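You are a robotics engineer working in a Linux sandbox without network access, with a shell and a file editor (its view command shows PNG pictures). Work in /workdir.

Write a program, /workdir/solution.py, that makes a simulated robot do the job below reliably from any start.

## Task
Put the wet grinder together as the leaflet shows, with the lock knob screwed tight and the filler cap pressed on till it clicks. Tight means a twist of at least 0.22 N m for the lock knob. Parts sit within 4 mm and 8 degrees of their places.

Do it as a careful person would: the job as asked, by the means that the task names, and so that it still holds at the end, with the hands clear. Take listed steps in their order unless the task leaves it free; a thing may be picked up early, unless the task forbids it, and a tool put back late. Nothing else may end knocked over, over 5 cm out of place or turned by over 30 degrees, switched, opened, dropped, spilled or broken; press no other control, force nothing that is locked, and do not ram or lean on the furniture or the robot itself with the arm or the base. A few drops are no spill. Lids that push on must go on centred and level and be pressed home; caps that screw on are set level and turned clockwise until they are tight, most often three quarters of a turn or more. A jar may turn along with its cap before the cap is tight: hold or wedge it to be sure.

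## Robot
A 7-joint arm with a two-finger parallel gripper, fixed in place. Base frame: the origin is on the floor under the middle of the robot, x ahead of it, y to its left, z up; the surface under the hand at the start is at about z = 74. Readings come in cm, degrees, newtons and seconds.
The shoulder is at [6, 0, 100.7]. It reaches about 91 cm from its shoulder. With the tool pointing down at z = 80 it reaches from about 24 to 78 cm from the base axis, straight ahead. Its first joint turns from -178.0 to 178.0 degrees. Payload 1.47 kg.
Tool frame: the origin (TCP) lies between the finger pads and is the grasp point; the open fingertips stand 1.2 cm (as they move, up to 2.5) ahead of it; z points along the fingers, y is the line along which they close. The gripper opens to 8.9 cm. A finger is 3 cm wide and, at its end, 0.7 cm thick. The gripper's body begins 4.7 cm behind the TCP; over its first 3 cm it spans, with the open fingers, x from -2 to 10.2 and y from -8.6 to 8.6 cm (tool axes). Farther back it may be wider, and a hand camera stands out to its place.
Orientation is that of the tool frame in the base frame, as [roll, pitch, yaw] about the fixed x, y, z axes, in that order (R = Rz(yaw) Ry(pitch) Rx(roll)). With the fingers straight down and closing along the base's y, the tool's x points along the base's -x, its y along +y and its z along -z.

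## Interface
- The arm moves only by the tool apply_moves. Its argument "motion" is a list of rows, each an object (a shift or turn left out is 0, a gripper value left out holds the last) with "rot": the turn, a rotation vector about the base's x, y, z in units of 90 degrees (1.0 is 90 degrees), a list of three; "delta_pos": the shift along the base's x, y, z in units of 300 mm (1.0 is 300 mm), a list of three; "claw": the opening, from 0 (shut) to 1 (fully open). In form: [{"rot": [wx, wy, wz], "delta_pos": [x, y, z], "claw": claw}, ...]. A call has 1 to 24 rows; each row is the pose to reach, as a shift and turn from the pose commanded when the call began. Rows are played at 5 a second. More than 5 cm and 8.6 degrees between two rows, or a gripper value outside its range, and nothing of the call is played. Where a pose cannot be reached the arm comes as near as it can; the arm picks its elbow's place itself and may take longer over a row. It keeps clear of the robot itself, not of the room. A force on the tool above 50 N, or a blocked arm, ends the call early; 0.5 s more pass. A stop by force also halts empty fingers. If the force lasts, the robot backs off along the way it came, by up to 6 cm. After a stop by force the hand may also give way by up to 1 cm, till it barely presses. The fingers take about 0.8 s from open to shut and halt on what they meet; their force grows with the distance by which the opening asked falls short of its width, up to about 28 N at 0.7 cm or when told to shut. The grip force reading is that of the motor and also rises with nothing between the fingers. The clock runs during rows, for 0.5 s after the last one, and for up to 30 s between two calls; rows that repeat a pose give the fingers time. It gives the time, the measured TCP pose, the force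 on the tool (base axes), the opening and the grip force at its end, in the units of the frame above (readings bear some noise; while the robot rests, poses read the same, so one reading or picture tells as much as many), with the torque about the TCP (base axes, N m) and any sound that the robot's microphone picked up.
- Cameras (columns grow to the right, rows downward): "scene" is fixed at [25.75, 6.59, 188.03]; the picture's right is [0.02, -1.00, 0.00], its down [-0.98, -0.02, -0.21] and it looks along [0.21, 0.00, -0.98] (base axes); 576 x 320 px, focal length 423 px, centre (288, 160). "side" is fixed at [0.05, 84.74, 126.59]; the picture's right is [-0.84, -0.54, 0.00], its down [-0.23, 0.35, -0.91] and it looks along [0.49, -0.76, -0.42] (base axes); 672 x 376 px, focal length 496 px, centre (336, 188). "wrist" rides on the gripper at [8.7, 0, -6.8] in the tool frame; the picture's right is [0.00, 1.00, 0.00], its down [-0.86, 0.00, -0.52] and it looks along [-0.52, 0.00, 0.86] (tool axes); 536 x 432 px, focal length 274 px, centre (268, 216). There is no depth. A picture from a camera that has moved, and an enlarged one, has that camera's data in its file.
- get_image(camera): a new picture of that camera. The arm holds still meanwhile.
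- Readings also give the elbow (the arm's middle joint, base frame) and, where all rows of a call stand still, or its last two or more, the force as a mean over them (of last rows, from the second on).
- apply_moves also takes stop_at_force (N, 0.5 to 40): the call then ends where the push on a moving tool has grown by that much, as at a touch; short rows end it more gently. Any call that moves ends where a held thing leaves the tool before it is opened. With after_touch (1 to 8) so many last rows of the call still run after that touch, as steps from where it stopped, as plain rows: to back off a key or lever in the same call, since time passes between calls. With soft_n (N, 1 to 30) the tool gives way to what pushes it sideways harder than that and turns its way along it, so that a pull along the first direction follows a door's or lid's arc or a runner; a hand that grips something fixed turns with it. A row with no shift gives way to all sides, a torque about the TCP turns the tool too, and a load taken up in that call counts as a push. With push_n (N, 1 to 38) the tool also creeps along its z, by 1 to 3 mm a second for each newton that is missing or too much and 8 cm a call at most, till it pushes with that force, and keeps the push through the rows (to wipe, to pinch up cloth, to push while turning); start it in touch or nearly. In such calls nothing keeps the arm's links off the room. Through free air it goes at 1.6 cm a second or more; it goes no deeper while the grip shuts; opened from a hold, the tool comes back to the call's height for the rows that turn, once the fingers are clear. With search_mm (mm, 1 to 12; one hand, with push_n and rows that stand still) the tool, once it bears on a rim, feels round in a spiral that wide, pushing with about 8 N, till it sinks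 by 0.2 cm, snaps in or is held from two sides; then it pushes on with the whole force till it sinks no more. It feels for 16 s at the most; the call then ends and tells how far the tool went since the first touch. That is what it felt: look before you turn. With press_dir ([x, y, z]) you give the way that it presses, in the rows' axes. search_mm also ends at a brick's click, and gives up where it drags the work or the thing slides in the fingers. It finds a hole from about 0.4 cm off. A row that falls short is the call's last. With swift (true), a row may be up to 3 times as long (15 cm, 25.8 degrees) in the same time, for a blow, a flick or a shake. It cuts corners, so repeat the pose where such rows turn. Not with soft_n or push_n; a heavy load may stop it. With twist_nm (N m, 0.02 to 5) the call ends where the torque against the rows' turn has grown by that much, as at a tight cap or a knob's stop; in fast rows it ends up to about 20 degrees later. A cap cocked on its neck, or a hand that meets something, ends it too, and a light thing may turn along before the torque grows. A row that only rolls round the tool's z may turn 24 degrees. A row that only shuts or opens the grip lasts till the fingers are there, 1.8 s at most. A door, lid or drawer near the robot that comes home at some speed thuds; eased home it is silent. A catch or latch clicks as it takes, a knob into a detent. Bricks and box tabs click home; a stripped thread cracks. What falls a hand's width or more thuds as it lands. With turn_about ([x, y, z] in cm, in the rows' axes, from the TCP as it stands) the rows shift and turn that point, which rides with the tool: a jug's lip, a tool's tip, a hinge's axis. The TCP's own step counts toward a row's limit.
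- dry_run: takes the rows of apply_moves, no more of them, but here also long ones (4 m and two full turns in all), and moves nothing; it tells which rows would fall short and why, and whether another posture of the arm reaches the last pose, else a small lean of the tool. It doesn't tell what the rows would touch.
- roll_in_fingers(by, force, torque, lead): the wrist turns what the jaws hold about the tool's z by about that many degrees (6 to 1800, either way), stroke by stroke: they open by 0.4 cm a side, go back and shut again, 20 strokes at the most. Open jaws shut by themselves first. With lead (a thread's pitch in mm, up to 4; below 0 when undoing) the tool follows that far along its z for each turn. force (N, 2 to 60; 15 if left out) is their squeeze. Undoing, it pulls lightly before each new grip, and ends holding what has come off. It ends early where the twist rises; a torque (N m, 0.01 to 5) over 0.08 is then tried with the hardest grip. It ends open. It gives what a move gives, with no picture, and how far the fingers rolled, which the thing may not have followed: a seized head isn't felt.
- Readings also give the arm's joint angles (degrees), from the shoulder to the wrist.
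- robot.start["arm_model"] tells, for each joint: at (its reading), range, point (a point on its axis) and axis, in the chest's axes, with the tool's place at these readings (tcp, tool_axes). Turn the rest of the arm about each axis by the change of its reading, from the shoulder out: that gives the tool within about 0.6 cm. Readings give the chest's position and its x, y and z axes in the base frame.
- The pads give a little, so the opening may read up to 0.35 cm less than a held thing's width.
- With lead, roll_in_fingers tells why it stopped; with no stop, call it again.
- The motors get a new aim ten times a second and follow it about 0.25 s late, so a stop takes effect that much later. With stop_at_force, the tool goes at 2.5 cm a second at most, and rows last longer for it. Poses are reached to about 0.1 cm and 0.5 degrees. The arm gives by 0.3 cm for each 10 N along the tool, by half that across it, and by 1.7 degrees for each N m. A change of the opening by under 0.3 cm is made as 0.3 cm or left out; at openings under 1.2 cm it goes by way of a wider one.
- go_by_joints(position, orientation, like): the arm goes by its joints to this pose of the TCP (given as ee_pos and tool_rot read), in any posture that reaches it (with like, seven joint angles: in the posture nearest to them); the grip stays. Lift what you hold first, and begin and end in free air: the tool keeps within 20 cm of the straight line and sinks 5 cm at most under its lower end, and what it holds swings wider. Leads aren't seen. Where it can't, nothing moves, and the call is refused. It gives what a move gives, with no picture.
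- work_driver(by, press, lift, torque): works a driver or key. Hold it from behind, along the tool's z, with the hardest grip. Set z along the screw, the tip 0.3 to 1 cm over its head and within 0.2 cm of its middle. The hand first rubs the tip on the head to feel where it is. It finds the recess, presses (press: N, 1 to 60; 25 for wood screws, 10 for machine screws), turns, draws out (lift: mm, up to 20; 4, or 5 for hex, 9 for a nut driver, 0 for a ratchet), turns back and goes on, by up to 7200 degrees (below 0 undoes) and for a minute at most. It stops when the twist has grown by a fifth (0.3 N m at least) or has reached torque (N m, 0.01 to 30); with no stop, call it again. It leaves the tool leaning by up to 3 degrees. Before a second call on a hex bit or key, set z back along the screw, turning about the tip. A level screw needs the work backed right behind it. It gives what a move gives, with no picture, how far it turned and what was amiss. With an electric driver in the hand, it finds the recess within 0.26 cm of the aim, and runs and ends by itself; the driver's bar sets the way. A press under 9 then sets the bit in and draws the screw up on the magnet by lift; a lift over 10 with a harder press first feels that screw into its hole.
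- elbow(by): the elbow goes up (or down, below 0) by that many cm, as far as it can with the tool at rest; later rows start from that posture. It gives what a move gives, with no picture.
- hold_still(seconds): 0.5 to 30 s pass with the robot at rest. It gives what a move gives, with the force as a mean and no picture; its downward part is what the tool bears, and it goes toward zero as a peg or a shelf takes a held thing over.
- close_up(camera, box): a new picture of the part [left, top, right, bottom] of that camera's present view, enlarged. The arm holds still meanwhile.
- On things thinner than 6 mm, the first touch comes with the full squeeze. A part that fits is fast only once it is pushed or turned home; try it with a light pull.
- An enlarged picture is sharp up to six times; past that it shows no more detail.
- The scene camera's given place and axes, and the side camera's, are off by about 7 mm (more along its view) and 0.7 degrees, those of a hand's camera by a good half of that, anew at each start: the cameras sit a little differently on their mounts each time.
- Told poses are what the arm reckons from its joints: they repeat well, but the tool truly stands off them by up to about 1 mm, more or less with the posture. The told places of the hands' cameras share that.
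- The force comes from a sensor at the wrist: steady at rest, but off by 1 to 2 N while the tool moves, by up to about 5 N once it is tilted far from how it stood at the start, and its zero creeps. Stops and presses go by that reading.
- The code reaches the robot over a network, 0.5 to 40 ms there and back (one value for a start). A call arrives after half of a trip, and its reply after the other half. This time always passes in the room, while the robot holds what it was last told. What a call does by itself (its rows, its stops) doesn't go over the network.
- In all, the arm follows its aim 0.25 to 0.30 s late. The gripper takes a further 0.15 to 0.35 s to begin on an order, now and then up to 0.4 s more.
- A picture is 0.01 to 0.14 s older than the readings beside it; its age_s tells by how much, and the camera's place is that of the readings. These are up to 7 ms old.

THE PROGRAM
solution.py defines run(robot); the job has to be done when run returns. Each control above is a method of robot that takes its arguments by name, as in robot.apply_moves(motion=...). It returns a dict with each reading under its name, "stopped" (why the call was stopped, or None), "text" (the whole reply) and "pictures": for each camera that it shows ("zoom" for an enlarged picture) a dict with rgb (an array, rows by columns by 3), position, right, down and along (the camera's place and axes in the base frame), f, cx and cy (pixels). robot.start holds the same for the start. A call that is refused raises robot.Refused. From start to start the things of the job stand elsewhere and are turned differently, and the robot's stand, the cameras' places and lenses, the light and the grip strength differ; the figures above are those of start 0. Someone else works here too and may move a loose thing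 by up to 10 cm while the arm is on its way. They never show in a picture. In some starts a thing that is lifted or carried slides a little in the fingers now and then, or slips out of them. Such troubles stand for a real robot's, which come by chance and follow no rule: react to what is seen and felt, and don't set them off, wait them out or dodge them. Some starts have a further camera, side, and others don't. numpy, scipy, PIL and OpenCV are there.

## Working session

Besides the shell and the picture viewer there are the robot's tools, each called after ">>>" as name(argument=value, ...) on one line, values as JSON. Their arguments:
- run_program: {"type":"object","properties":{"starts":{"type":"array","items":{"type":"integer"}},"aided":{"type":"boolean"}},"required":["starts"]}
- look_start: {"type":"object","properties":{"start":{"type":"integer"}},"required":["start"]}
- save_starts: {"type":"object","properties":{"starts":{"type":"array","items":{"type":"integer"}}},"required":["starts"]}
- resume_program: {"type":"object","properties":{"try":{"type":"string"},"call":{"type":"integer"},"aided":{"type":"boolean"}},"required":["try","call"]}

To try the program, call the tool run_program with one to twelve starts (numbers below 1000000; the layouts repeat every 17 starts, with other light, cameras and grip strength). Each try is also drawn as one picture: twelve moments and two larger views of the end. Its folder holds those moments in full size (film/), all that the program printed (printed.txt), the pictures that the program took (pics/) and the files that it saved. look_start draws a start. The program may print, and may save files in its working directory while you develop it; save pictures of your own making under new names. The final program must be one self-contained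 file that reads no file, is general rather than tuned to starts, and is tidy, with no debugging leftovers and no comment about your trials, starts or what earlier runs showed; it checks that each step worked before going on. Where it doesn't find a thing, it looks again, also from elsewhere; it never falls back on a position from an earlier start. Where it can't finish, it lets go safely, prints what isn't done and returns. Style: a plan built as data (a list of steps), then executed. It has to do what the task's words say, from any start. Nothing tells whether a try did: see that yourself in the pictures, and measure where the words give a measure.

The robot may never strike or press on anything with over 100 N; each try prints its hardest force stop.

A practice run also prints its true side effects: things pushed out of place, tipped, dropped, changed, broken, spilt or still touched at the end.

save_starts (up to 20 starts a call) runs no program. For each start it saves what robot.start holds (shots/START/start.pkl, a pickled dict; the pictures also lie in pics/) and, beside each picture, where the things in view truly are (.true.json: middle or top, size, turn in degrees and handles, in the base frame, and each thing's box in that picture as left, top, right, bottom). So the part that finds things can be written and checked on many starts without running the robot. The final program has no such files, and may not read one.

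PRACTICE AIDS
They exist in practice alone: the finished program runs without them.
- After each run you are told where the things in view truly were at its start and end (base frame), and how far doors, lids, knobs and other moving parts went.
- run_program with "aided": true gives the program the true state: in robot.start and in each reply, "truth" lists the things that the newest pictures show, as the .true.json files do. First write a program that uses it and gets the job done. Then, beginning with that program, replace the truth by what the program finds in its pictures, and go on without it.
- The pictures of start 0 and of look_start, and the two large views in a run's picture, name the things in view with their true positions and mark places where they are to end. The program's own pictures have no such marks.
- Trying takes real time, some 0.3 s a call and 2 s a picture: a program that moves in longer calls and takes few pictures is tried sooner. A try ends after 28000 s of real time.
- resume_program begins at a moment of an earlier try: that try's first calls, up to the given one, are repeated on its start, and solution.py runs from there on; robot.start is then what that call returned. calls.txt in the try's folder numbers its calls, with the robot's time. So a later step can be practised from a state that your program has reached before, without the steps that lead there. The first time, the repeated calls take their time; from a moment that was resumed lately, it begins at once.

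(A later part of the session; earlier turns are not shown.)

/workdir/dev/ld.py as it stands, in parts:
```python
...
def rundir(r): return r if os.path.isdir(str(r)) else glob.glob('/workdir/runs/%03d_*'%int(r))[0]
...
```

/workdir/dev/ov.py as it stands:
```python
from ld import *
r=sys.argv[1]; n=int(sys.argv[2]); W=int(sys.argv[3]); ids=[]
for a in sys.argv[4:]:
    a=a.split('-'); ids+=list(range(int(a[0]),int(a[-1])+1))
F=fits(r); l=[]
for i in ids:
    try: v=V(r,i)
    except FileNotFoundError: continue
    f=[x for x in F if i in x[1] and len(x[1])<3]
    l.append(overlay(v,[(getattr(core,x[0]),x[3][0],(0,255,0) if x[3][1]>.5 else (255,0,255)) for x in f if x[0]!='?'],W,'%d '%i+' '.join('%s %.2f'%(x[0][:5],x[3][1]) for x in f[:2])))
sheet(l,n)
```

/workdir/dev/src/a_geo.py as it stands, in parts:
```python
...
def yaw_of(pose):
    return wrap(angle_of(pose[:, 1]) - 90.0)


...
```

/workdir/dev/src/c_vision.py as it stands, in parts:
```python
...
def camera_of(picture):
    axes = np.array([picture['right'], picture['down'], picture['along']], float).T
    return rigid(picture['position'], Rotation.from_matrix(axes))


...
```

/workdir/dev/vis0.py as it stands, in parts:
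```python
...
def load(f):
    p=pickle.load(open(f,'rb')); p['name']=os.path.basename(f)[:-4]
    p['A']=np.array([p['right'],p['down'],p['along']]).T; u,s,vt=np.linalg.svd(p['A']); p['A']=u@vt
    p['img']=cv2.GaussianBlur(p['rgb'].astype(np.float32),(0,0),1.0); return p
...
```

View /workdir/runs/030_start0/film.png

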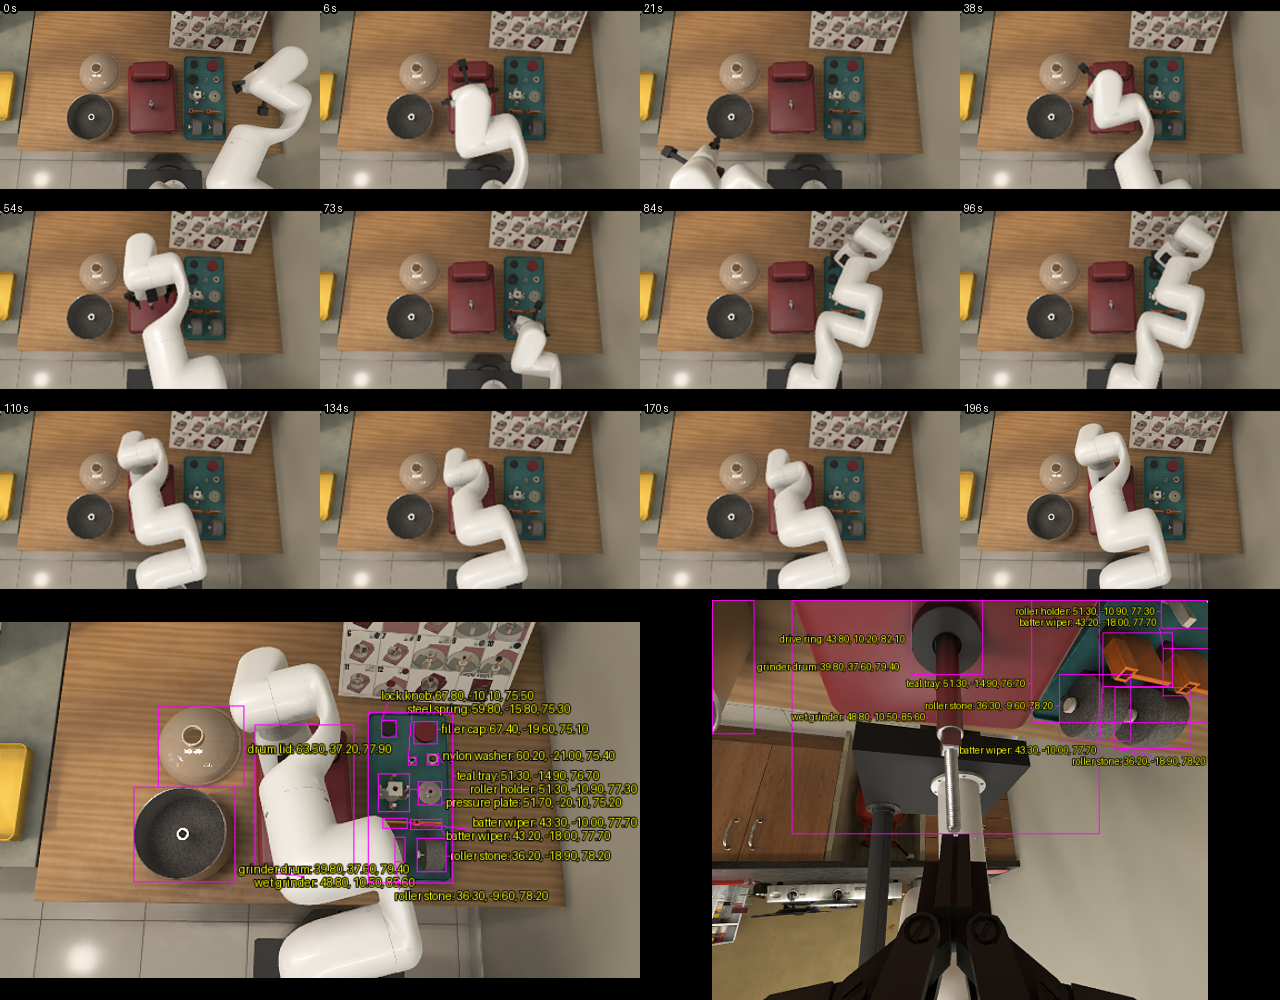

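```bash
cd /workdir/dev; grep -m2 'stopped in row' ../runs/030_start0/log.txt | cut -c150-500; grep -m1 'first touch' ../runs/030_start0/log.txt | cut -c200-600; grep GRINDER ../runs/030_start0/log.txt; python - <<'E'
from ld import *
np.set_printoptions(precision=3)
for r in (30,):
  for i in range(2,20):
    d,m,t,o=pickle.load(open(rundir(r)+'/v%03d.pkl'%i,'rb'))
    L=inv(t)@camera_of(d); print(i,L[:3,3],np.degrees(Rotation.from_matrix(L[:3,:3]).as_euler('xyz')),t[:3,3],round(yaw_of(t)),d.get('age_s'))
print(d['position'],d['right'])
E
python ov.py 30 5 360 2 3 6 10-19
```

```text
stopped in row 17: the force on the tool changed by as much as was asked; the commanded pose now lies on the row's line, as far along as the tool got
0.03] w 5.15 23.1 J [-8  0 -3] mean force: [-0.55, 0.1, 7.22] the tool went since the first touch: [0.18, 0.12, -1.35] stopped in row 2: it sank and bears again, or is held from two sides; the commanded pose is now the measured one
 0.1, 7.22] the tool went since the first touch: [0.18, 0.12, -1.35] stopped in row 2: it sank and bears again, or is held from two sides; the commanded pose is now the measured one
   fit GRINDER [1] [46.08 10.9  74.  ] y178.9 t0.0 d [ 0.08 -0.3  -0.  ] q0.63
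   fit GRINDER [1] [60.44 11.34 74.  ] y3.8 t0.0 d [ 0.04  0.14 -0.  ] q0.52
   fit GRINDER [2] [45.66 10.2  74.01] y-177.0 t0.0 d [0.4  0.25 0.01] q0.70
   fit GRINDER [2] [61.61  7.75 74.  ] y88.8 t0.0 d [ 0.35  0.2  -0.  ] q0.44
2 [ 8.719  0.072 -6.765] [-31.033   0.021  90.055] [ 42.63   9.84 114.95] -165 0.091
3 [ 8.672  0.086 -6.802] [-31.033   0.032  90.061] [ 34.96  24.5  114.85] -140 0.11
4 [ 8.771  0.041 -6.752] [-30.998  -0.033  90.02 ] [ 43.72  -3.18 114.85] 175 0.097
5 [ 8.656  0.079 -6.788] [-31.076   0.053  89.985] [ 21.96  34.39 114.91] -115 0.092
6 [ 8.723  0.06  -6.795] [-31.007   0.068  90.05 ] [ 38.93   8.41 104.75] -165 0.104
7 [ 8.632  0.037 -6.791] [-31.067   0.069  89.994] [ 52.42   4.46 101.15] -106 0.108
8 [ 8.576  0.025 -6.78 ] [-31.184   0.062  89.998] [ 45.87  10.04 104.16] -46 0.111
9 [ 8.737 -0.018 -6.762] [-31.012   0.005  90.085] [ 48.71  18.43 101.14] 135 0.113
10 [ 8.659 -0.09  -6.775] [-31.141  -0.085  90.023] [ 45.25   8.95 102.02] 74 0.116
11 [ 8.725  0.068 -6.819] [-31.009   0.045  90.109] [ 41.91   9.16 108.12] -166 0.089
12 [ 8.721 -0.089 -6.777] [-31.146  -0.035  90.103] [50.92 -8.95 98.81] 89 0.087
13 [ 8.729  0.008 -6.772] [-31.103   0.012  90.08 ] [ 36.33 -12.62  91.9 ] 157 0.09
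14 [ 8.753  0.005 -6.757] [-30.998  -0.04   90.029] [54.45 -8.44 85.68] 170 0.096
15 [ 8.743  0.007 -6.76 ] [-30.983  -0.039  90.035] [54.45 -8.44 85.68] 170 0.099
16 [ 8.709 -0.021 -6.828] [-31.117  -0.12   90.006] [ 60.95 -10.02  81.03] 135 0.094
17 [ 8.713 -0.026 -6.845] [-31.101  -0.07   89.967] [ 60.94 -10.03  77.24] 135 0.1
18 [ 8.708  0.061 -6.828] [-31.059   0.035  90.071] [ 42.46   9.54 106.75] -162 0.099
19 [ 8.693  0.057 -6.842] [-31.044   0.074  90.03 ] [ 45.24  10.49 102.66] -162 0.107
[ 55.79  13.82 102.68] [ 0.306 -0.952 -0.003]
```

View /workdir/dev/m1.png

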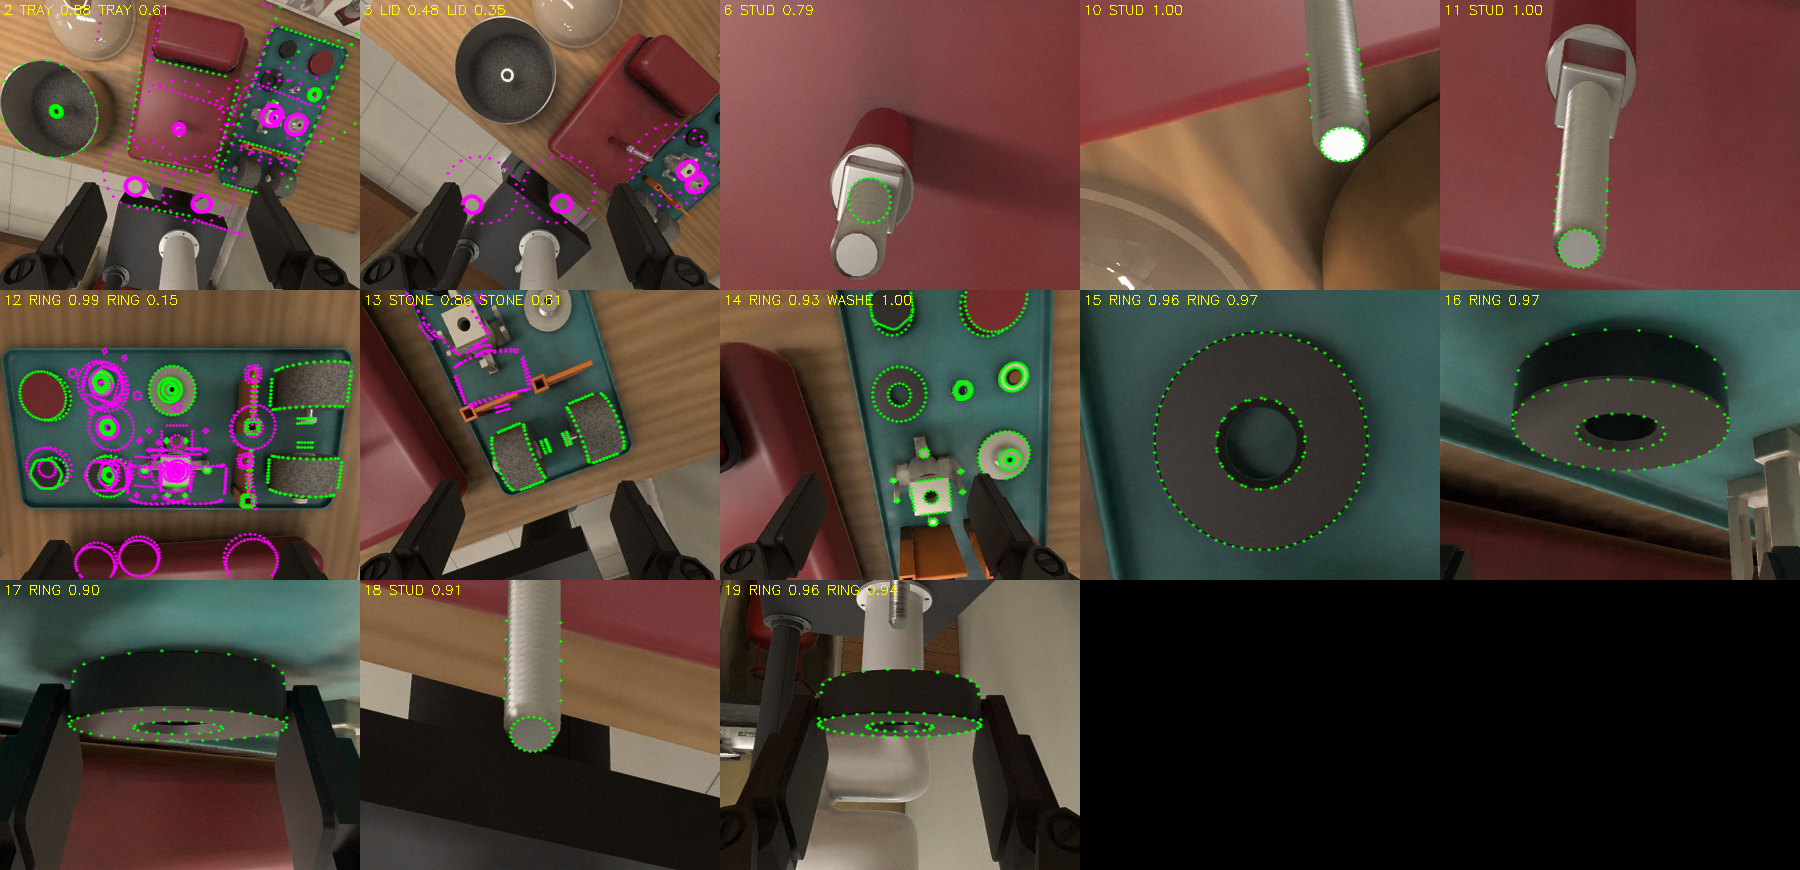

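```bash
cd /workdir; ls; ls dev dev/src; wc -l dev/src/*; cat dev/src/a_geo.py dev/src/b_shapes.py
```

```text
dev
pics
runs
shots
solution.py
start0
dev:
P0.pkl
build.py
cal0.py
chk.py
core.py
dbg.py
geo.py
lay.py
ld.py
leaf.png
leaf_a.png
leaf_b.png
lib0.py
lib1.py
lib2.py
m1.png
m1.py
m2.png
m2.py
m3.png
m3.py
m4.py
m5.py
m6.py
merit.py
mont.py
ov.py
sheet.py
sheet.txt
sheet_scene.png
sheet_side.png
sheet_wrist.png
src
t1.py
vis0.py

dev/src:
a_geo.py
b_shapes.py
c_vision.py
d_arm.py
e_bench.py
f_work.py
g_run.py
   97 dev/src/a_geo.py
  223 dev/src/b_shapes.py
  171 dev/src/c_vision.py
  186 dev/src/d_arm.py
  216 dev/src/e_bench.py
  229 dev/src/f_work.py
   13 dev/src/g_run.py
 1135 total
"""Put the wet grinder together as its leaflet shows.

Every part is found with the wrist camera by fitting its outline, picked with a grip that is
checked against a height map of the table, lowered onto its seat under a force guard and
looked at again once it is released.  Lengths are in cm, angles in degrees; a pose is a 4x4 matrix.
"""
from dataclasses import dataclass
from itertools import product
from typing import Callable, Optional

import cv2
import numpy as np
from numpy.linalg import inv, norm
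from scipy.spatial.transform import Rotation

TABLE = 74.0
SHOULDER = np.array([6.0, 0.0, 100.7])
FULL_OPENING = 8.89
UP = np.array([0.0, 0.0, 1.0])


class Trouble(Exception):
    """Something did not work out; the step may be tried again."""


# ---------------------------------------------------------------- poses

def rigid(place, rotation):
    pose = np.eye(4)
    pose[:3, :3], pose[:3, 3] = rotation.as_matrix(), place
    return pose


def frame(place=(0, 0, 0), yaw=0.0, pitch=0.0, roll=0.0):
    return rigid(place, Rotation.from_euler('xyz', [roll, pitch, yaw], degrees=True))


def nudge(change):
    """The pose given by a shift and a rotation vector."""
    return rigid(change[:3], Rotation.from_rotvec(np.radians(change[3:6])))


def turn_between(start, goal):
    return np.degrees(Rotation.from_matrix(goal[:3, :3] @ start[:3, :3].T).as_rotvec())


def mapped(pose, points):
    return np.asarray(points, float) @ pose[:3, :3].T + pose[:3, 3]


def shifted(pose, shift):
    return frame(shift) @ pose


def lifted(pose, height):
    return shifted(pose, height * UP)


def swung(pose, pivot, turn):
    """The pose after a rotation (as a vector) about a point."""
    return nudge([*pivot, *turn]) @ shifted(pose, -np.asarray(pivot))


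def wrap(angle):
    return (angle + 180.0) % 360.0 - 180.0


def direction(angle):
    return np.array([np.cos(np.radians(angle)), np.sin(np.radians(angle)), 0.0])


def angle_of(vector):
    return np.degrees(np.arctan2(vector[1], vector[0]))


def yaw_of(pose):
    return wrap(angle_of(pose[:, 1]) - 90.0)


def bearing(place):
    return angle_of(place - SHOULDER)


def distance(pose, other):
    return norm(pose[:3, 3] - other[:3, 3])


def hand(place, heading, pitch=0.0):
    """A tool pose with the fingers down.  The camera looks toward heading; pitch lowers it."""
    return frame(place, heading, 180.0 - pitch)


def fingertip(opening):
    """How far the fingertips stand ahead of the TCP."""
    return np.sqrt(5.5 ** 2 - (opening / 2 - 0.9) ** 2) - 3.0


# ---------------------------------------------------------------- shapes
# An outline is an array of points with their tangents, as seen from an eye in the thing's frame.

def arc(radius, z, count=36, span=(0, 360), lobes=0.0):
    a = np.radians(span[0] + (span[1] - span[0]) * (np.arange(count) + 0.5) / count)
    outward, along = np.c_[np.cos(a), np.sin(a), 0 * a], np.c_[-np.sin(a), np.cos(a), 0 * a]
    r = (radius + lobes * np.cos(6 * a))[:, None]
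    return np.c_[r * outward + z * UP, r * along - 6 * lobes * np.sin(6 * a)[:, None] * outward]


def stroke(start, end, count=5, inset=0.15):
    start, run = np.array(start, float), np.subtract(end, start)
    share = np.linspace(inset, 1 - inset, count)[:, None]
    return np.c_[start + share * run, np.tile(run, (count, 1))]


def rectangle(half_x, half_y, z, middle=(0, 0), count=5, inset=0.18):
    corners = [(middle[0] + i * half_x, middle[1] + j * half_y, z)
               for i, j in ((1, 1), (-1, 1), (-1, -1), (1, -1))]
    return np.vstack([stroke(corners[k - 1], corners[k], count, inset) for k in range(4)])


def near_side(radius, eye, share=1.0):
    """The span of angles of an upright cylinder that an eye sees."""
    half = share * np.degrees(np.arccos(min(1.0, radius / max(norm(eye[:2]), 1e-6))))
    return angle_of(eye) - half, angle_of(eye) + half


def flanks(radius, top, bottom, eye, count=3, foot=0):
    """The sides of an upright cylinder, and the near arc of its foot, where the eye sees them."""
    if norm(eye[:2]) < radius + 0.15 * abs(eye[2]):
        return np.zeros((0, 6))
    span = near_side(radius, eye)
    sides = [stroke(radius * direction(a) + top * UP, radius * direction(a) + bottom * UP, count)
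             for a in span]
    return np.vstack(sides + [arc(radius, bottom, foot, span)] if foot else sides)


def ring_outline(eye):
    return np.vstack([arc(2.66, 0), arc(1.11, 0, 18), flanks(2.67, 0, -1.2, eye, 2, 10)])


def drum_outline(eye):
    return np.vstack([arc(1.327, 0, 24), arc(0.908, 0, 24), arc(10.1, 2.4, 24)])


def washer_outline(eye):
    return np.vstack([arc(1.373, 0), arc(0.889, 0, 24)])


def holder_outline(eye):
    pegs = [rectangle(0.387, 0.387, -1.347, (x, 0), 2, 0.3) for x in (-3.6, 3.6)]
    prongs = [rectangle(0.2, 0.244, -1.9, (x, y), 1, 0.5) for x in (-1.094, 1.094) for y in (-3.25, 3.25)]
    return np.vstack([rectangle(1.636, 1.636, 0, count=7), arc(0.642, 0, 10), *pegs, *prongs])


def stone_outline(eye):
    """The axle lies along x, with the button toward -x."""
    eye = eye[[1, 2, 0]]
    edges = [stroke(3.8 * direction(a) - 2 * UP, 3.8 * direction(a) + 2 * UP, 8) for a in near_side(3.8, eye)]
    edges += [arc(3.72, end, 14, near_side(3.8, eye, 0.8)) for end in (-2.0, 2.0)]
    if eye[2] < -5.0:
        edges += [arc(0.79, -3.55, 16), arc(0.9, -3.0, 6, near_side(0.9, eye, 0.8))]
    elif eye[2] < 4.0:
        edges += [arc(0.87, end, 7, near_side(0.9, eye, 0.8)) for end in (-3.53, -3.0)]
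    return np.vstack(edges)[:, [2, 0, 1, 5, 3, 4]]


def wiper_outline(eye):
    """The origin is the top of the sleeve; the blade lies along x."""
    blade = [stroke((0.8, y, -0.1), (5.6, y, -0.1), 8) for y in (-0.233, 0.233)]
    return np.vstack([rectangle(0.74, 0.74, 0, count=4), rectangle(0.469, 0.469, 0, count=3), *blade,
                      stroke((5.58, -0.15, -0.1), (5.58, 0.15, -0.1), 2)])


def plate_outline(eye):
    return np.vstack([arc(2.841, -1.189), arc(1.141, 0, 24), arc(0.449, 0, 18)])


def spring_outline(eye):
    return np.vstack([arc(0.89, -0.14, 30), arc(0.6, -0.14, 18), flanks(0.89, -0.2, -1.7, eye, 4)])


def knob_outline(eye):
    return np.vstack([arc(1.9, -0.15, 48, lobes=0.075), flanks(1.9, -0.3, -2.2, eye, 2, 10)])


def lid_outline(eye):
    return np.vstack([arc(2.5, 0), arc(2.187, 0), arc(10.6, -7.0, 24)])


def cap_outline(eye):
    return np.vstack([arc(2.8, -0.1, 48), flanks(2.81, -0.2, -1.4, eye, 2, 14)])


def tray_outline(eye):
    return rectangle(20.92, 9.92, 1.2, count=14, inset=0.1)


def grinder_outline(eye):
    """The origin is on the table under the spindle; the motor lies toward x."""
    sides = [stroke((-11, y, 6.7), (12, y, 6.7), 14, 0.08) for y in (-11.03, 11.03)]
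    return np.vstack([*sides, stroke((-10.9, -11, 6.7), (-10.9, 11, 6.7), 12),
                      stroke((21.3, -9, 12.5), (21.3, 9, 12.5), 10), stroke((11.6, -9, 9), (11.6, 9, 9), 10)])


def stud_outline(eye):
    """The origin is the tip of the spindle."""
    return np.vstack([arc(0.3, 0, 24), flanks(0.4, -0.3, -2.5, eye, 5)])


def post(radius, top, bottom=None, count=24):
    ends = (top,) if bottom is None else (top, bottom)
    return np.vstack([arc(radius, z, count)[:, :3] for z in ends])


def block(xs, ys, zs, spacing=50.0):
    """Points on the faces of a box."""
    axes = [np.linspace(a, b, int(abs(b - a) / spacing) + 2) for a, b in (xs, ys, zs)]
    points = np.stack(np.meshgrid(*axes), -1).reshape(-1, 3)
    return points[((points == points.min(0)) | (points == points.max(0))).any(1)]


def wall(inner, outer, top, bottom, count=36):
    rims = np.stack([arc(r, z, count)[:, :3] for r in (inner, outer) for z in (top, bottom)], 1)
    return [np.vstack([rims[k - 1], rims[k]]) for k in range(count)]


def hue_between(low, high, least_saturation):
    return lambda hue, saturation, value: ((hue - low) % 360 < (high - low) % 360) & (saturation > least_saturation)


def neutral(low, high, most_saturation=0.42):
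    """Greys, with the value given relative to the picture's median."""
    return lambda hue, saturation, value: (saturation < most_saturation) & (value > low) & (value < high)


@dataclass(frozen=True)
class Grip:
    """The fingertips reach depth below the origin, which lies offset toward the camera on the pads."""
    depth: float
    pitch: float = 0.0
    offset: float = 0.0
    heading: float = 0.0


@dataclass(frozen=True, eq=False)
class Kind:
    outline: Callable
    colour: Callable
    face: np.ndarray            # points that show the colour
    solids: list                # convex point sets that enclose it
    height: float               # of the origin above what it stands on
    size: float                 # the radius of a close picture
    period: float = 0.0         # it looks the same after this turn; 0 if it is round
    width: float = 0.0          # between the fingers
    gap: float = 1.2            # the fingers open by this much more
    grips: tuple = ()
    step: float = 0.2           # of the grid on which it is sought

    def tool(self, grip):
        """The pose of the tool in the part's frame."""
        return hand(-grip.depth * UP, grip.heading, grip.pitch) @ frame((-grip.offset, 0, -fingertip(self.width)))

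    def alike(self):
        """The turns that leave it looking the same."""
        return [frame(yaw=a) for a in np.arange(0, 360, self.period or 15)]


def leaning(depth, low_corner):
    """Upright and leaning grips whose lowest finger corner stays above the depth low_corner."""
    grips = [Grip(depth)]
    for pitch in (-10, -20, -30, 15):
        dip = 0.75 * np.sin(np.radians(abs(pitch)))
        grips.append(Grip(min(depth, low_corner - dip), pitch, 0.8 * np.sign(pitch)))
    return tuple(grips)


RED, ORANGE, TEAL = hue_between(335, 14, 0.35), hue_between(8, 35, 0.62), hue_between(150, 205, 0.3)
DARK, GREY, PALE = neutral(0.0, 1.0), neutral(0.25, 1.8, 0.35), neutral(0.85, 9.0)

RING = Kind(ring_outline, DARK, post(1.9, 0, count=8), [post(2.7, 0, -1.2)], 1.2, 3.6, width=5.2,
            grips=(Grip(0.55, 38, 0.75), Grip(0.55, 42, 0.8)))
DRUM = Kind(drum_outline, PALE, post(1.12, 0, count=8),
            [post(1.33, 0), post(9.8, -6.5), *wall(9.8, 10.25, 2.4, -8.4)], 8.4, 2.6, width=2.7, gap=1.5,
            grips=(Grip(4.14, -27, -0.08),), step=0.25)
WASHER = Kind(washer_outline, PALE, post(1.13, 0, count=8), [post(1.38, 0, -0.5)], 1.3, 2.3, width=2.77,
              grips=leaning(0.6, 0.9))
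HOLDER = Kind(holder_outline, PALE, post(1.15, 0, count=8),
              [block((-1.64, 1.64), (-1.64, 1.64), (0, -5.9)), block((-4, 4), (-0.45, 0.45), (-1.35, -5.9)),
               block((-1.35, 1.35), (-3.5, 3.5), (-1.9, -5.9))], 5.9, 4.8, 180, width=3.28, gap=1.0,
              grips=(Grip(1.1), Grip(1.1, heading=90)))
STONE = Kind(stone_outline, GREY, post(1.2, 3.7, count=8),
             [post(3.8, 2.1, -2.2)[:, [2, 0, 1]], post(0.9, -2.2, -3.55, 8)[:, [2, 0, 1]]], 3.85, 5.4, 360,
             width=7.58, gap=0.75, grips=(Grip(0.8, 0, -0.5), Grip(0.8, -12, -0.5), Grip(0.8, -22, -0.5)), step=0.3)
WIPER = Kind(wiper_outline, ORANGE, post(0.62, 0, count=8),
             [block((-0.74, 0.74), (-0.74, 0.74), (0, -4.3)), block((0.7, 5.6), (-0.25, 0.25), (0, -6.6))],
             6.6, 6.0, 360, width=1.48, gap=1.1, step=0.15,
             grips=(Grip(1.5, 0, 0.6, 0), Grip(1.5, 0, -0.6, 180), Grip(1.5, -15, 0.4, 0), Grip(1.5, -15, -0.6, 180)))
PLATE = Kind(plate_outline, PALE, post(2.0, -1.19, count=8), [post(1.15, 0), post(2.85, -1.19, -1.7)], 1.7, 3.8,
             width=2.33, grips=leaning(0.95, 1.0))
SPRING = Kind(spring_outline, neutral(0.5, 9.0), post(0.75, -0.1, count=8), [post(0.9, 0, -1.8)], 1.8, 2.2,
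              width=1.8, grips=leaning(1.3, 1.55), step=0.12)
KNOB = Kind(knob_outline, DARK, post(1.0, 0, count=8), [post(1.98, 0, -2.3)], 2.3, 3.0, 60, width=3.8, gap=1.4,
            grips=leaning(1.3, 1.9))
LID = Kind(lid_outline, neutral(0.9, 9.0, 0.5), post(2.35, 0, count=8),
           [post(2.5, 0), post(5.5, -1.5), post(8.0, -2.5), post(10.75, -4.0, -7.8, 48)], 7.8, 3.8, width=5.04,
           grips=leaning(1.1, 1.35), step=0.25)
CAP = Kind(cap_outline, RED, post(1.8, 0, count=8), [post(2.82, 0, -1.4)], 1.4, 3.8, width=5.62,
           grips=leaning(1.0, 1.22))
TRAY = Kind(tray_outline, TEAL, post(7.0, 0.4, count=12),
            [block((-21, 21), (y, y * 0.9), (0, 1.3)) for y in (-10, 10)]
            + [block((x, x * 0.95), (-10, 10), (0, 1.3)) for x in (-21, 21)], 0.0, 24.0, 180, step=0.8)
GRINDER = Kind(grinder_outline, RED, post(7.0, 7.4, count=12),
               [block((-11.3, 21.7), (-11.2, 11.2), (0, 7.4)), block((11.2, 21.9), (-9.9, 9.9), (0, 15)),
                post(0.85, 18.3), post(0.4, 23.3)], 0.0, 24.0, 360, step=0.8)
STUD = Kind(stud_outline, PALE, post(0.12, 0, count=4), [], 23.3, 2.0, step=0.06)

TRAY_FLOOR = block((-21, 21), (-10, 10), (0, 0.4))
WIPER_POST = block((-0.8, 0.8), (-0.8, 0.8), (-6.6, -1.6))
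LEAFLET = [block((21 + z / 1.9, 48), (-34, 24), (0, z + 2)) for z in range(0, 28, 2)]   # in the tray's frame
```

```bash
cd /workdir; cat dev/src/c_vision.py dev/src/d_arm.py
```

```text
# ---------------------------------------------------------------- seeing

def camera_of(picture):
    axes = np.array([picture['right'], picture['down'], picture['along']], float).T
    return rigid(picture['position'], Rotation.from_matrix(axes))


class View:
    """A picture with the pose of its camera and, for the wrist camera, of the fingers."""

    def __init__(self, picture, mount=np.eye(4), tool=None, opening=0.0):
        self.rgb = picture['rgb'].astype(np.float32)
        self.smooth = cv2.GaussianBlur(self.rgb, (0, 0), 1.0)
        self.size = np.array(self.rgb.shape[1::-1])
        self.focal, self.middle = picture['f'], np.array([picture['cx'], picture['cy']]) - 0.5
        self.camera, self.tool, self.opening = camera_of(picture) @ mount, tool, opening

    def project(self, points, camera=None):
        local = mapped(inv(self.camera if camera is None else camera), points)
        return self.middle + self.focal * local[..., :2] / np.maximum(local[..., 2:], 0.1)

    def scale(self, point):
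        """Pixels per cm at a point."""
        return self.focal / max(mapped(inv(self.camera), point)[2], 1.0)

    def inside(self, pixels):
        return ((pixels > 3) & (pixels < self.size - 4)).all(-1)

    def shows(self, points):
        """Which points lie in the picture and are not behind a finger."""
        shown = self.inside(self.project(points))
        if self.tool is not None:
            eye, points = (mapped(inv(self.tool), p) for p in (self.camera[:3, 3], points))
            for x in (1.55, 0.5, -0.5, -1.55):
                share = (eye[0] - x) / np.maximum(eye[0] - points[:, 0], 1e-6)
                crossing = eye + share[:, None] * (points - eye)
                beside, behind = abs(crossing[:, 1]) - self.opening / 2, fingertip(self.opening) - crossing[:, 2]
                shown &= ~((share < 1) & (behind > 0) & (beside > 0.08) & (beside < np.maximum(1.4, behind - 1.5)))
        return shown

    def outline(self, kind, pose):
        return kind.outline(mapped(inv(pose), self.camera[:3, 3]))

    def trace(self, points, tangents):
        """Pixels of points on an outline, and the unit normals there."""
        pixels = self.project(points)
        along = self.project(points + 1e-3 * tangents) - pixels
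        along /= norm(along, axis=-1, keepdims=True) + 1e-12
        return pixels, along[..., ::-1] * (-1, 1)

    def sample(self, image, pixels):
        column, row = np.moveaxis(np.clip(np.rint(pixels), 0, self.size - 1).astype(int), -1, 0)
        return image[row, column] * self.inside(pixels)

    def mask(self, colour, spread):
        hue, saturation, value = cv2.split(cv2.cvtColor(self.smooth / 255, cv2.COLOR_RGB2HSV))
        mask = colour(hue, saturation, value / np.median(value)).astype(np.uint8)
        return cv2.dilate(mask, np.ones((2 * int(spread + 0.5) + 1,) * 2, np.uint8))

    def edge_field(self, blur):
        """Each pixel's edge normal at twice its angle, as a complex number that nears 1 at strong edges."""
        image = cv2.GaussianBlur(self.rgb, (0, 0), blur)
        slope = cv2.Sobel(image, cv2.CV_32F, 1, 0) + 1j * cv2.Sobel(image, cv2.CV_32F, 0, 1)
        field = (slope ** 2).sum(2) * (blur * 2.5 / 8) ** 2
        contrast = np.sqrt(abs(field)) + 1e-6
        return field / contrast / (contrast + 25.0)

    def match(self, kind, pose, reach):
        """The outline's points in view, the edges found near them, their normals, and which were found."""
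        outline = self.outline(kind, pose)
        outline = outline[self.shows(mapped(pose, outline[:, :3]))]
        pixels, normals = self.trace(mapped(pose, outline[:, :3]), outline[:, 3:] @ pose[:3, :3].T)
        if not len(pixels):
            return outline[:, :3], pixels, normals, np.zeros(0, bool)
        span = max(reach * self.scale(pose[:3, 3]), 1.5)
        offsets = np.arange(-span - 1.5, span + 1.6, 0.5)
        probes = pixels[:, None] + offsets[:, None] * normals[:, None]
        along = (normals[:, ::-1] * (1, -1))[:, None]
        profile = np.mean([cv2.remap(self.smooth, (probes + k * along).astype(np.float32), None, cv2.INTER_LINEAR,
                                     borderMode=cv2.BORDER_REPLICATE) for k in (-3, -1.5, 0, 1.5, 3)], 0)
        slope = norm(profile[:, 2:] - profile[:, :-2], axis=2)
        before, here, after, offsets = slope[:, :-2], slope[:, 1:-1], slope[:, 2:], offsets[2:-2]
        merit = ((here >= after) & (here > before)) * here * np.exp(-(offsets / span) ** 2)
        best = np.arange(len(merit)), merit.argmax(1)
        offset = offsets[best[1]] + 0.25 * (before - after)[best] / np.minimum((before - 2 * here + after)[best], -1e-6)
        return outline[:, :3], pixels + offset[:, None] * normals, normals, merit[best] > 2.0


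def search(view, kind, turns, places, step, coloured=True, count=1):
    """The (score, pose) pairs, among these turns and places, where the kind's outline best meets edges."""
    places = places[view.shows(places)]
    if not len(places):
        return []
    middle = np.median(places, 0)
    blur = 0.5 * step * view.scale(middle)
    if coloured:
        face = places[:, None] + mapped(turns[0], kind.face)
        places = places[view.sample(view.mask(kind.colour, blur), view.project(face)).mean(1) > 0.6]
    field, scores = view.edge_field(max(blur, 0.7)), []
    if not len(places):
        return []
    eye = view.camera[:3, 3] - middle if np.ptp(places, axis=0).max() < 5 else 30 * UP
    for turn in turns:
        outline = kind.outline(eye @ turn[:3, :3])
        pixels, normals = view.trace(places[:, None] + mapped(turn, outline[:, :3]), mapped(turn, outline[:, 3:]))
        agreement = (view.sample(field, pixels) * (normals[..., 0] - 1j * normals[..., 1]) ** 2).real
        scores.append(agreement.sum(1) / np.maximum(view.inside(pixels).sum(1), 0.7 * len(outline)))
    scores, found = np.array(scores), []
    while len(found) < count and scores.max() > 0:
        turn, place = np.unravel_index(scores.argmax(), scores.shape)
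        found.append((scores[turn, place], shifted(turns[turn], places[place])))
        scores[:, norm(places - places[place], axis=1) < 0.6 * kind.size] = 0
    return found


def fit(views, kind, pose, slack, reach=0.2, mount_slack=(0,) * 6, seeds=None):
    """Move the pose, and the camera's mount if allowed, till the outline lies on the edges in all views.

    The slacks tell how far each of three shifts and three turns is expected to be off; seeds tell where
    each view alone shows the thing.  Gives the pose, the share of the outline that met an edge in the
    worst view, and the change of the mount.
    """
    slack = np.r_[slack, mount_slack].astype(float)
    basis, change = np.diag(slack)[slack > 0], np.zeros((slack > 0).sum())

    def state(change):
        return pose @ nudge((change @ basis)[:6]), nudge((change @ basis)[6:])

    def misses(change):
        thing, mount = state(change)
        return [((view.project(mapped(thing, points), view.camera @ mount) - edges) * normals).sum(1)
                / view.scale(thing[:3, 3]) for view, (points, edges, normals, _) in zip(views, matches)]

    for span in (reach, 0.6 * reach, max(0.35 * reach, 0.05), max(0.2 * reach, 0.04)):
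        thing, mount = state(change)
        seeds = seeds or [view.camera @ inv(view.camera @ mount) @ thing for view in views]
        matches, seeds = [view.match(kind, seed, span) for view, seed in zip(views, seeds)], None
        found = np.concatenate([match[3] for match in matches])
        for _ in range(3):
            miss = np.concatenate(misses(change))
            slope = np.array([np.concatenate(misses(change + 1e-3 * e)) - miss for e in np.eye(len(change))]) / 1e-3
            weight = found / (1 + (3 * miss / span) ** 2) / 0.05 ** 2
            change -= np.linalg.solve(slope * weight @ slope.T + np.eye(len(change)), slope @ (weight * miss) + change)
    thing, mount = state(change)
    shares = [((abs(miss) < max(0.035, 1 / view.scale(thing[:3, 3]))) & match[3]).sum() / max(len(miss), 20)
              for view, match, miss in zip(views, matches, misses(change))]
    return thing, min(shares), mount


def likeness(view, kind, pose):
    """How well a view's edges run along the outline of a thing at this pose, from 0 to 1."""
    place = pose[:3, 3]
    found = search(view, kind, [shifted(pose, -place)], place[None], 0.05, coloured=False)
    return found[0][0] if found else 0.0


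def grid(middle, span, step, axes=np.eye(3)[:2]):
    ticks = np.arange(-int(span / step), int(span / step) + 1) * step
    return middle + np.stack(np.meshgrid(ticks, ticks), -1).reshape(-1, 2) @ axes


def refind(view, kind, pose, span, slack, yaw_span=0.0):
    """Look for a thing close to where it is expected; gives its pose and the quality of the fit."""
    step = max(span / 12, 0.06)
    turn = shifted(pose, -pose[:3, 3])
    turns = [frame(yaw=a) @ turn for a in (np.arange(-yaw_span, yaw_span + 1, 3.0) if kind.period else [0])]
    for _, start in search(view, kind, turns, grid(pose[:3, 3], span, step), step, coloured=False):
        return fit([view], kind, start, slack, 1.5 * step + 0.05)[:2]
    return pose, 0.0


# ---------------------------------------------------------------- room for the hand

class HeightMap:
    """The height of whatever stands on the table, with every solid widened by a margin."""
    CORNER, CELL, CELLS = np.array([-25.0, -100.0]), 0.1, (2000, 1350)

    def __init__(self, solids, margin, table):
        self.heights = np.full(self.CELLS, table, np.float32)
        for solid in sorted(solids, key=lambda points: points[:, 2].max()):
            hull, top = cv2.convexHull(self.cells(solid)), float(solid[:, 2].max())
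            cv2.fillConvexPoly(self.heights, hull, top)
            cv2.polylines(self.heights, [hull], True, top, max(1, round(2 * margin / self.CELL)))

    def cells(self, points):
        cells = np.rint((points[..., :2] - self.CORNER) / self.CELL)
        return np.clip(cells, 0, np.array(self.CELLS[::-1]) - 1).astype(np.int32)

    def under(self, points):
        cells = self.cells(points)
        return self.heights[cells[..., 1], cells[..., 0]]

    def gap(self, pose, points):
        points = mapped(pose, points)
        return (points[:, 2] - self.under(points)).min()


def finger_points(opening, spacing):
    y, tip = opening / 2, fingertip(opening)
    link = [block((-0.9, 0.9), (y + 1.2 + s, y + 1.9 + s), (tip - 3.7 - 1.15 * s,) * 2, spacing)
            for s in np.arange(0, 2.9, 0.4)]
    finger = np.vstack([block((-1.55, 1.55), (y, y + 0.7), (tip, tip - 1.15), spacing),
                        block((-1.55, 1.55), (y, y + 1.35), (tip - 1.15, tip - 4.3), spacing), *link])
    return np.vstack([finger, finger * (1, -1, 1)])


HAND_POINTS = np.vstack([
    block((-2.0, 2.8), (-5, 5), (-4.7, -8), 0.8), block((-3.0, 3.3), (-5, 5), (-8.3, -15), 1.0),
    block((-5.7, -3.3), (-1.7, 1.7), (-8.3, -12.3), 0.8), block((-6, 6), (-6, 6), (-17, -29), 2.0),
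    mapped(frame((9.3, 0, -8.6), pitch=-31), block(*[(-1.3, 1.3)] * 3, 0.8)),
    mapped(frame((5.8, 0, -11.0), pitch=-30), block((-2.8, 2.8), (-0.6, 0.6), (-0.5, 0.5), 0.8))])


def wrist_turn(pose):
    """Roughly the angle of the last joint at a tool pose."""
    return wrap(180.0 + bearing(pose[:3, 3]) - yaw_of(pose))


def reachable(pose, spare=0.0):
    place, along = pose[:3, 3], pose[:3, 2]
    outward = direction(bearing(place - 24.7 * along))
    across = outward - (outward @ along) * along
    wrist = place - 24.7 * along - 7.6 * across / norm(across) - SHOULDER
    return norm(wrist) < 63.5 + spare and wrist @ outward > 14 - 4 * spare


def comfortable(pose):
    return reachable(pose) and abs(wrist_turn(pose)) < (150 if pose[2, 2] < -0.97 else 135)


def blend(start, goal, wound=None):
    """A straight move as a function of its share, and its turn, the way round that the last joint allows."""
    wound = wrist_turn(start) if wound is None else wound
    first, last = yaw_of(start), yaw_of(goal)
    needed = wound - wrist_turn(goal) + wrap(bearing(goal[:3, 3]) - bearing(start[:3, 3]))
    spin = needed + wrap(last - first - needed)
    lean = turn_between(frame(yaw=-first) @ start, frame(yaw=-last) @ goal)

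    def at(share):
        pose = frame(yaw=first + share * spin) @ nudge([0, 0, 0, *share * lean]) @ frame(yaw=-first) @ start
        pose[:3, 3] = start[:3, 3] + share * (goal[:3, 3] - start[:3, 3])
        return pose
    return at, abs(spin) + norm(lean)


# ---------------------------------------------------------------- the arm

class Arm:
    def __init__(self, robot):
        self.robot, self.state, self.sounds = robot, robot.start, ''
        self.wrist = robot.start['pictures']['wrist']
        self.lens = inv(self.tool) @ camera_of(self.wrist)      # the camera in the tool's frame, as told
        self.mount = np.eye(4)                                  # and how it truly sits there
        self.holding = False

    @property
    def tool(self):
        roll, pitch, yaw = self.state['tool_rot']
        return frame(self.state['ee_pos'], yaw, pitch, roll)

    @property
    def opening(self):
        return self.state['width']

    def call(self, control, **arguments):
        """Work one of the robot's controls; tells whether the call was stopped early."""
        try:
            self.state = getattr(self.robot, control)(**arguments)
        except self.robot.Refused as refusal:
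            raise Trouble(f'{control} was refused: {refusal}')
        self.sounds += self.state['text'].partition('heard')[2].partition('\n')[0]
        if self.holding and 'left the tool' in (self.state['stopped'] or ''):
            self.holding = False
            raise Trouble('it slipped out of the fingers')
        return bool(self.state['stopped'])

    def play(self, poses, base=None, **options):
        base = self.tool if base is None else base
        rows = [{'delta_pos': ((pose[:3, 3] - base[:3, 3]) / 30).tolist(),
                 'rot': (turn_between(base, pose) / 90).tolist()} for pose in poses]
        return self.call('apply_moves', motion=rows, **options)

    def follow(self, at, rows):
        """Play a path through free air, starting and ending softly."""
        shares = np.arange(1, rows + 1) / rows
        poses, base = [at(s * s * (3 - 2 * s)) for s in shares] + [at(1.0)], self.tool
        for first in range(0, len(poses), 24):
            if self.play(poses[first:first + 24], base):
                raise Trouble(f'the arm was stopped: {self.state["stopped"]}')
            base = poses[first:first + 24][-1]
            if distance(self.tool, base) > 1.2:
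                raise Trouble('the arm fell short of its aim')

    def move(self, goal, speed=3.5):
        """Go straight to a pose, by at most speed cm a row."""
        at, turn = blend(self.tool, goal, self.state['joint angles'][6])
        rows = int(1.5 * max(distance(self.tool, goal) / speed, turn / 8.0, 1.5)) + 1
        if rows > 23:
            self.move(at(0.5), speed)
            return self.move(goal, speed)
        self.follow(at, rows)

    def unwind(self, goal):
        """Go to a pose in free air with the elbow up and the wrist untwisted."""
        self.call('go_by_joints', position=goal[:3, 3].tolist(),
                  orientation=Rotation.from_matrix(goal[:3, :3]).as_euler('xyz', degrees=True).tolist(),
                  like=[float(bearing(goal[:3, 3])), 0, 0, 100, 0, 85, float(wrist_turn(goal))])
        if distance(self.tool, goal) > 1.2:
            raise Trouble('the arm fell short of its aim')

    def creep(self, goal, step=0.25, force=None):
        """Go straight up or down to a pose in even steps; tells whether the force guard stopped it."""
        base = self.tool
        rise = base[2, 3] - goal[2, 3]
        rows = int(abs(rise) / step) + 1
        poses = [lifted(goal, rise * (1 - k / rows)) for k in range(1, rows + 1)]
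        for first in range(0, rows, 24):
            if self.play(poses[first:first + 24], base, **({'stop_at_force': force} if force else {})):
                return True
            base = poses[first:first + 24][-1]
        return False

    def settle(self, goal):
        """Come down onto a pose from just above it, taking out the sideways error on the way."""
        self.creep(lifted(goal, 0.35), 0.3)
        self.creep(goal, 0.2)

    def feel(self, force):
        """Push down, feeling round for the way in."""
        self.call('apply_moves', motion=[{}] * 2, push_n=force, search_mm=3, press_dir=[0, 0, -1])

    def roll(self, angle, step, sink=0.0, **options):
        """Turn about the upright, clockwise below 0; tells whether the turn was stopped."""
        rows = int(abs(angle) / step) + 1
        return self.call('apply_moves', **options, motion=[
            {'rot': [0, 0, angle / 90 * k / rows], 'delta_pos': [0, 0, -sink / 30 * k / rows]}
            for k in range(1, rows + 1)])

    def grip(self, opening):
        self.holding = False
        self.call('apply_moves', motion=[{'claw': float(np.clip(opening / FULL_OPENING, 0, 1))}] * 2)

    def look(self, point=None, radius=0.0):
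        """A wrist picture: the whole view, or enlarged round a point."""
        if point is None:
            picture = self.robot.get_image(camera='wrist')['pictures']['wrist']
        else:
            size = np.array(self.wrist['rgb'].shape[1::-1])
            local = mapped(inv(self.tool @ self.lens @ self.mount), point)
            scale = self.wrist['f'] / max(local[2], 1.0)
            half = size / 2 * np.clip(2 * radius * scale / size[1], 1 / 6, 1)
            middle = np.clip((self.wrist['cx'], self.wrist['cy']) + scale * local[:2], half, size - half)
            box = np.clip([middle - half, middle + half], 0, size).ravel().tolist()
            picture = self.robot.close_up(camera='wrist', box=box)['pictures']['zoom']
        return View(picture, self.mount, self.tool, self.opening)
```

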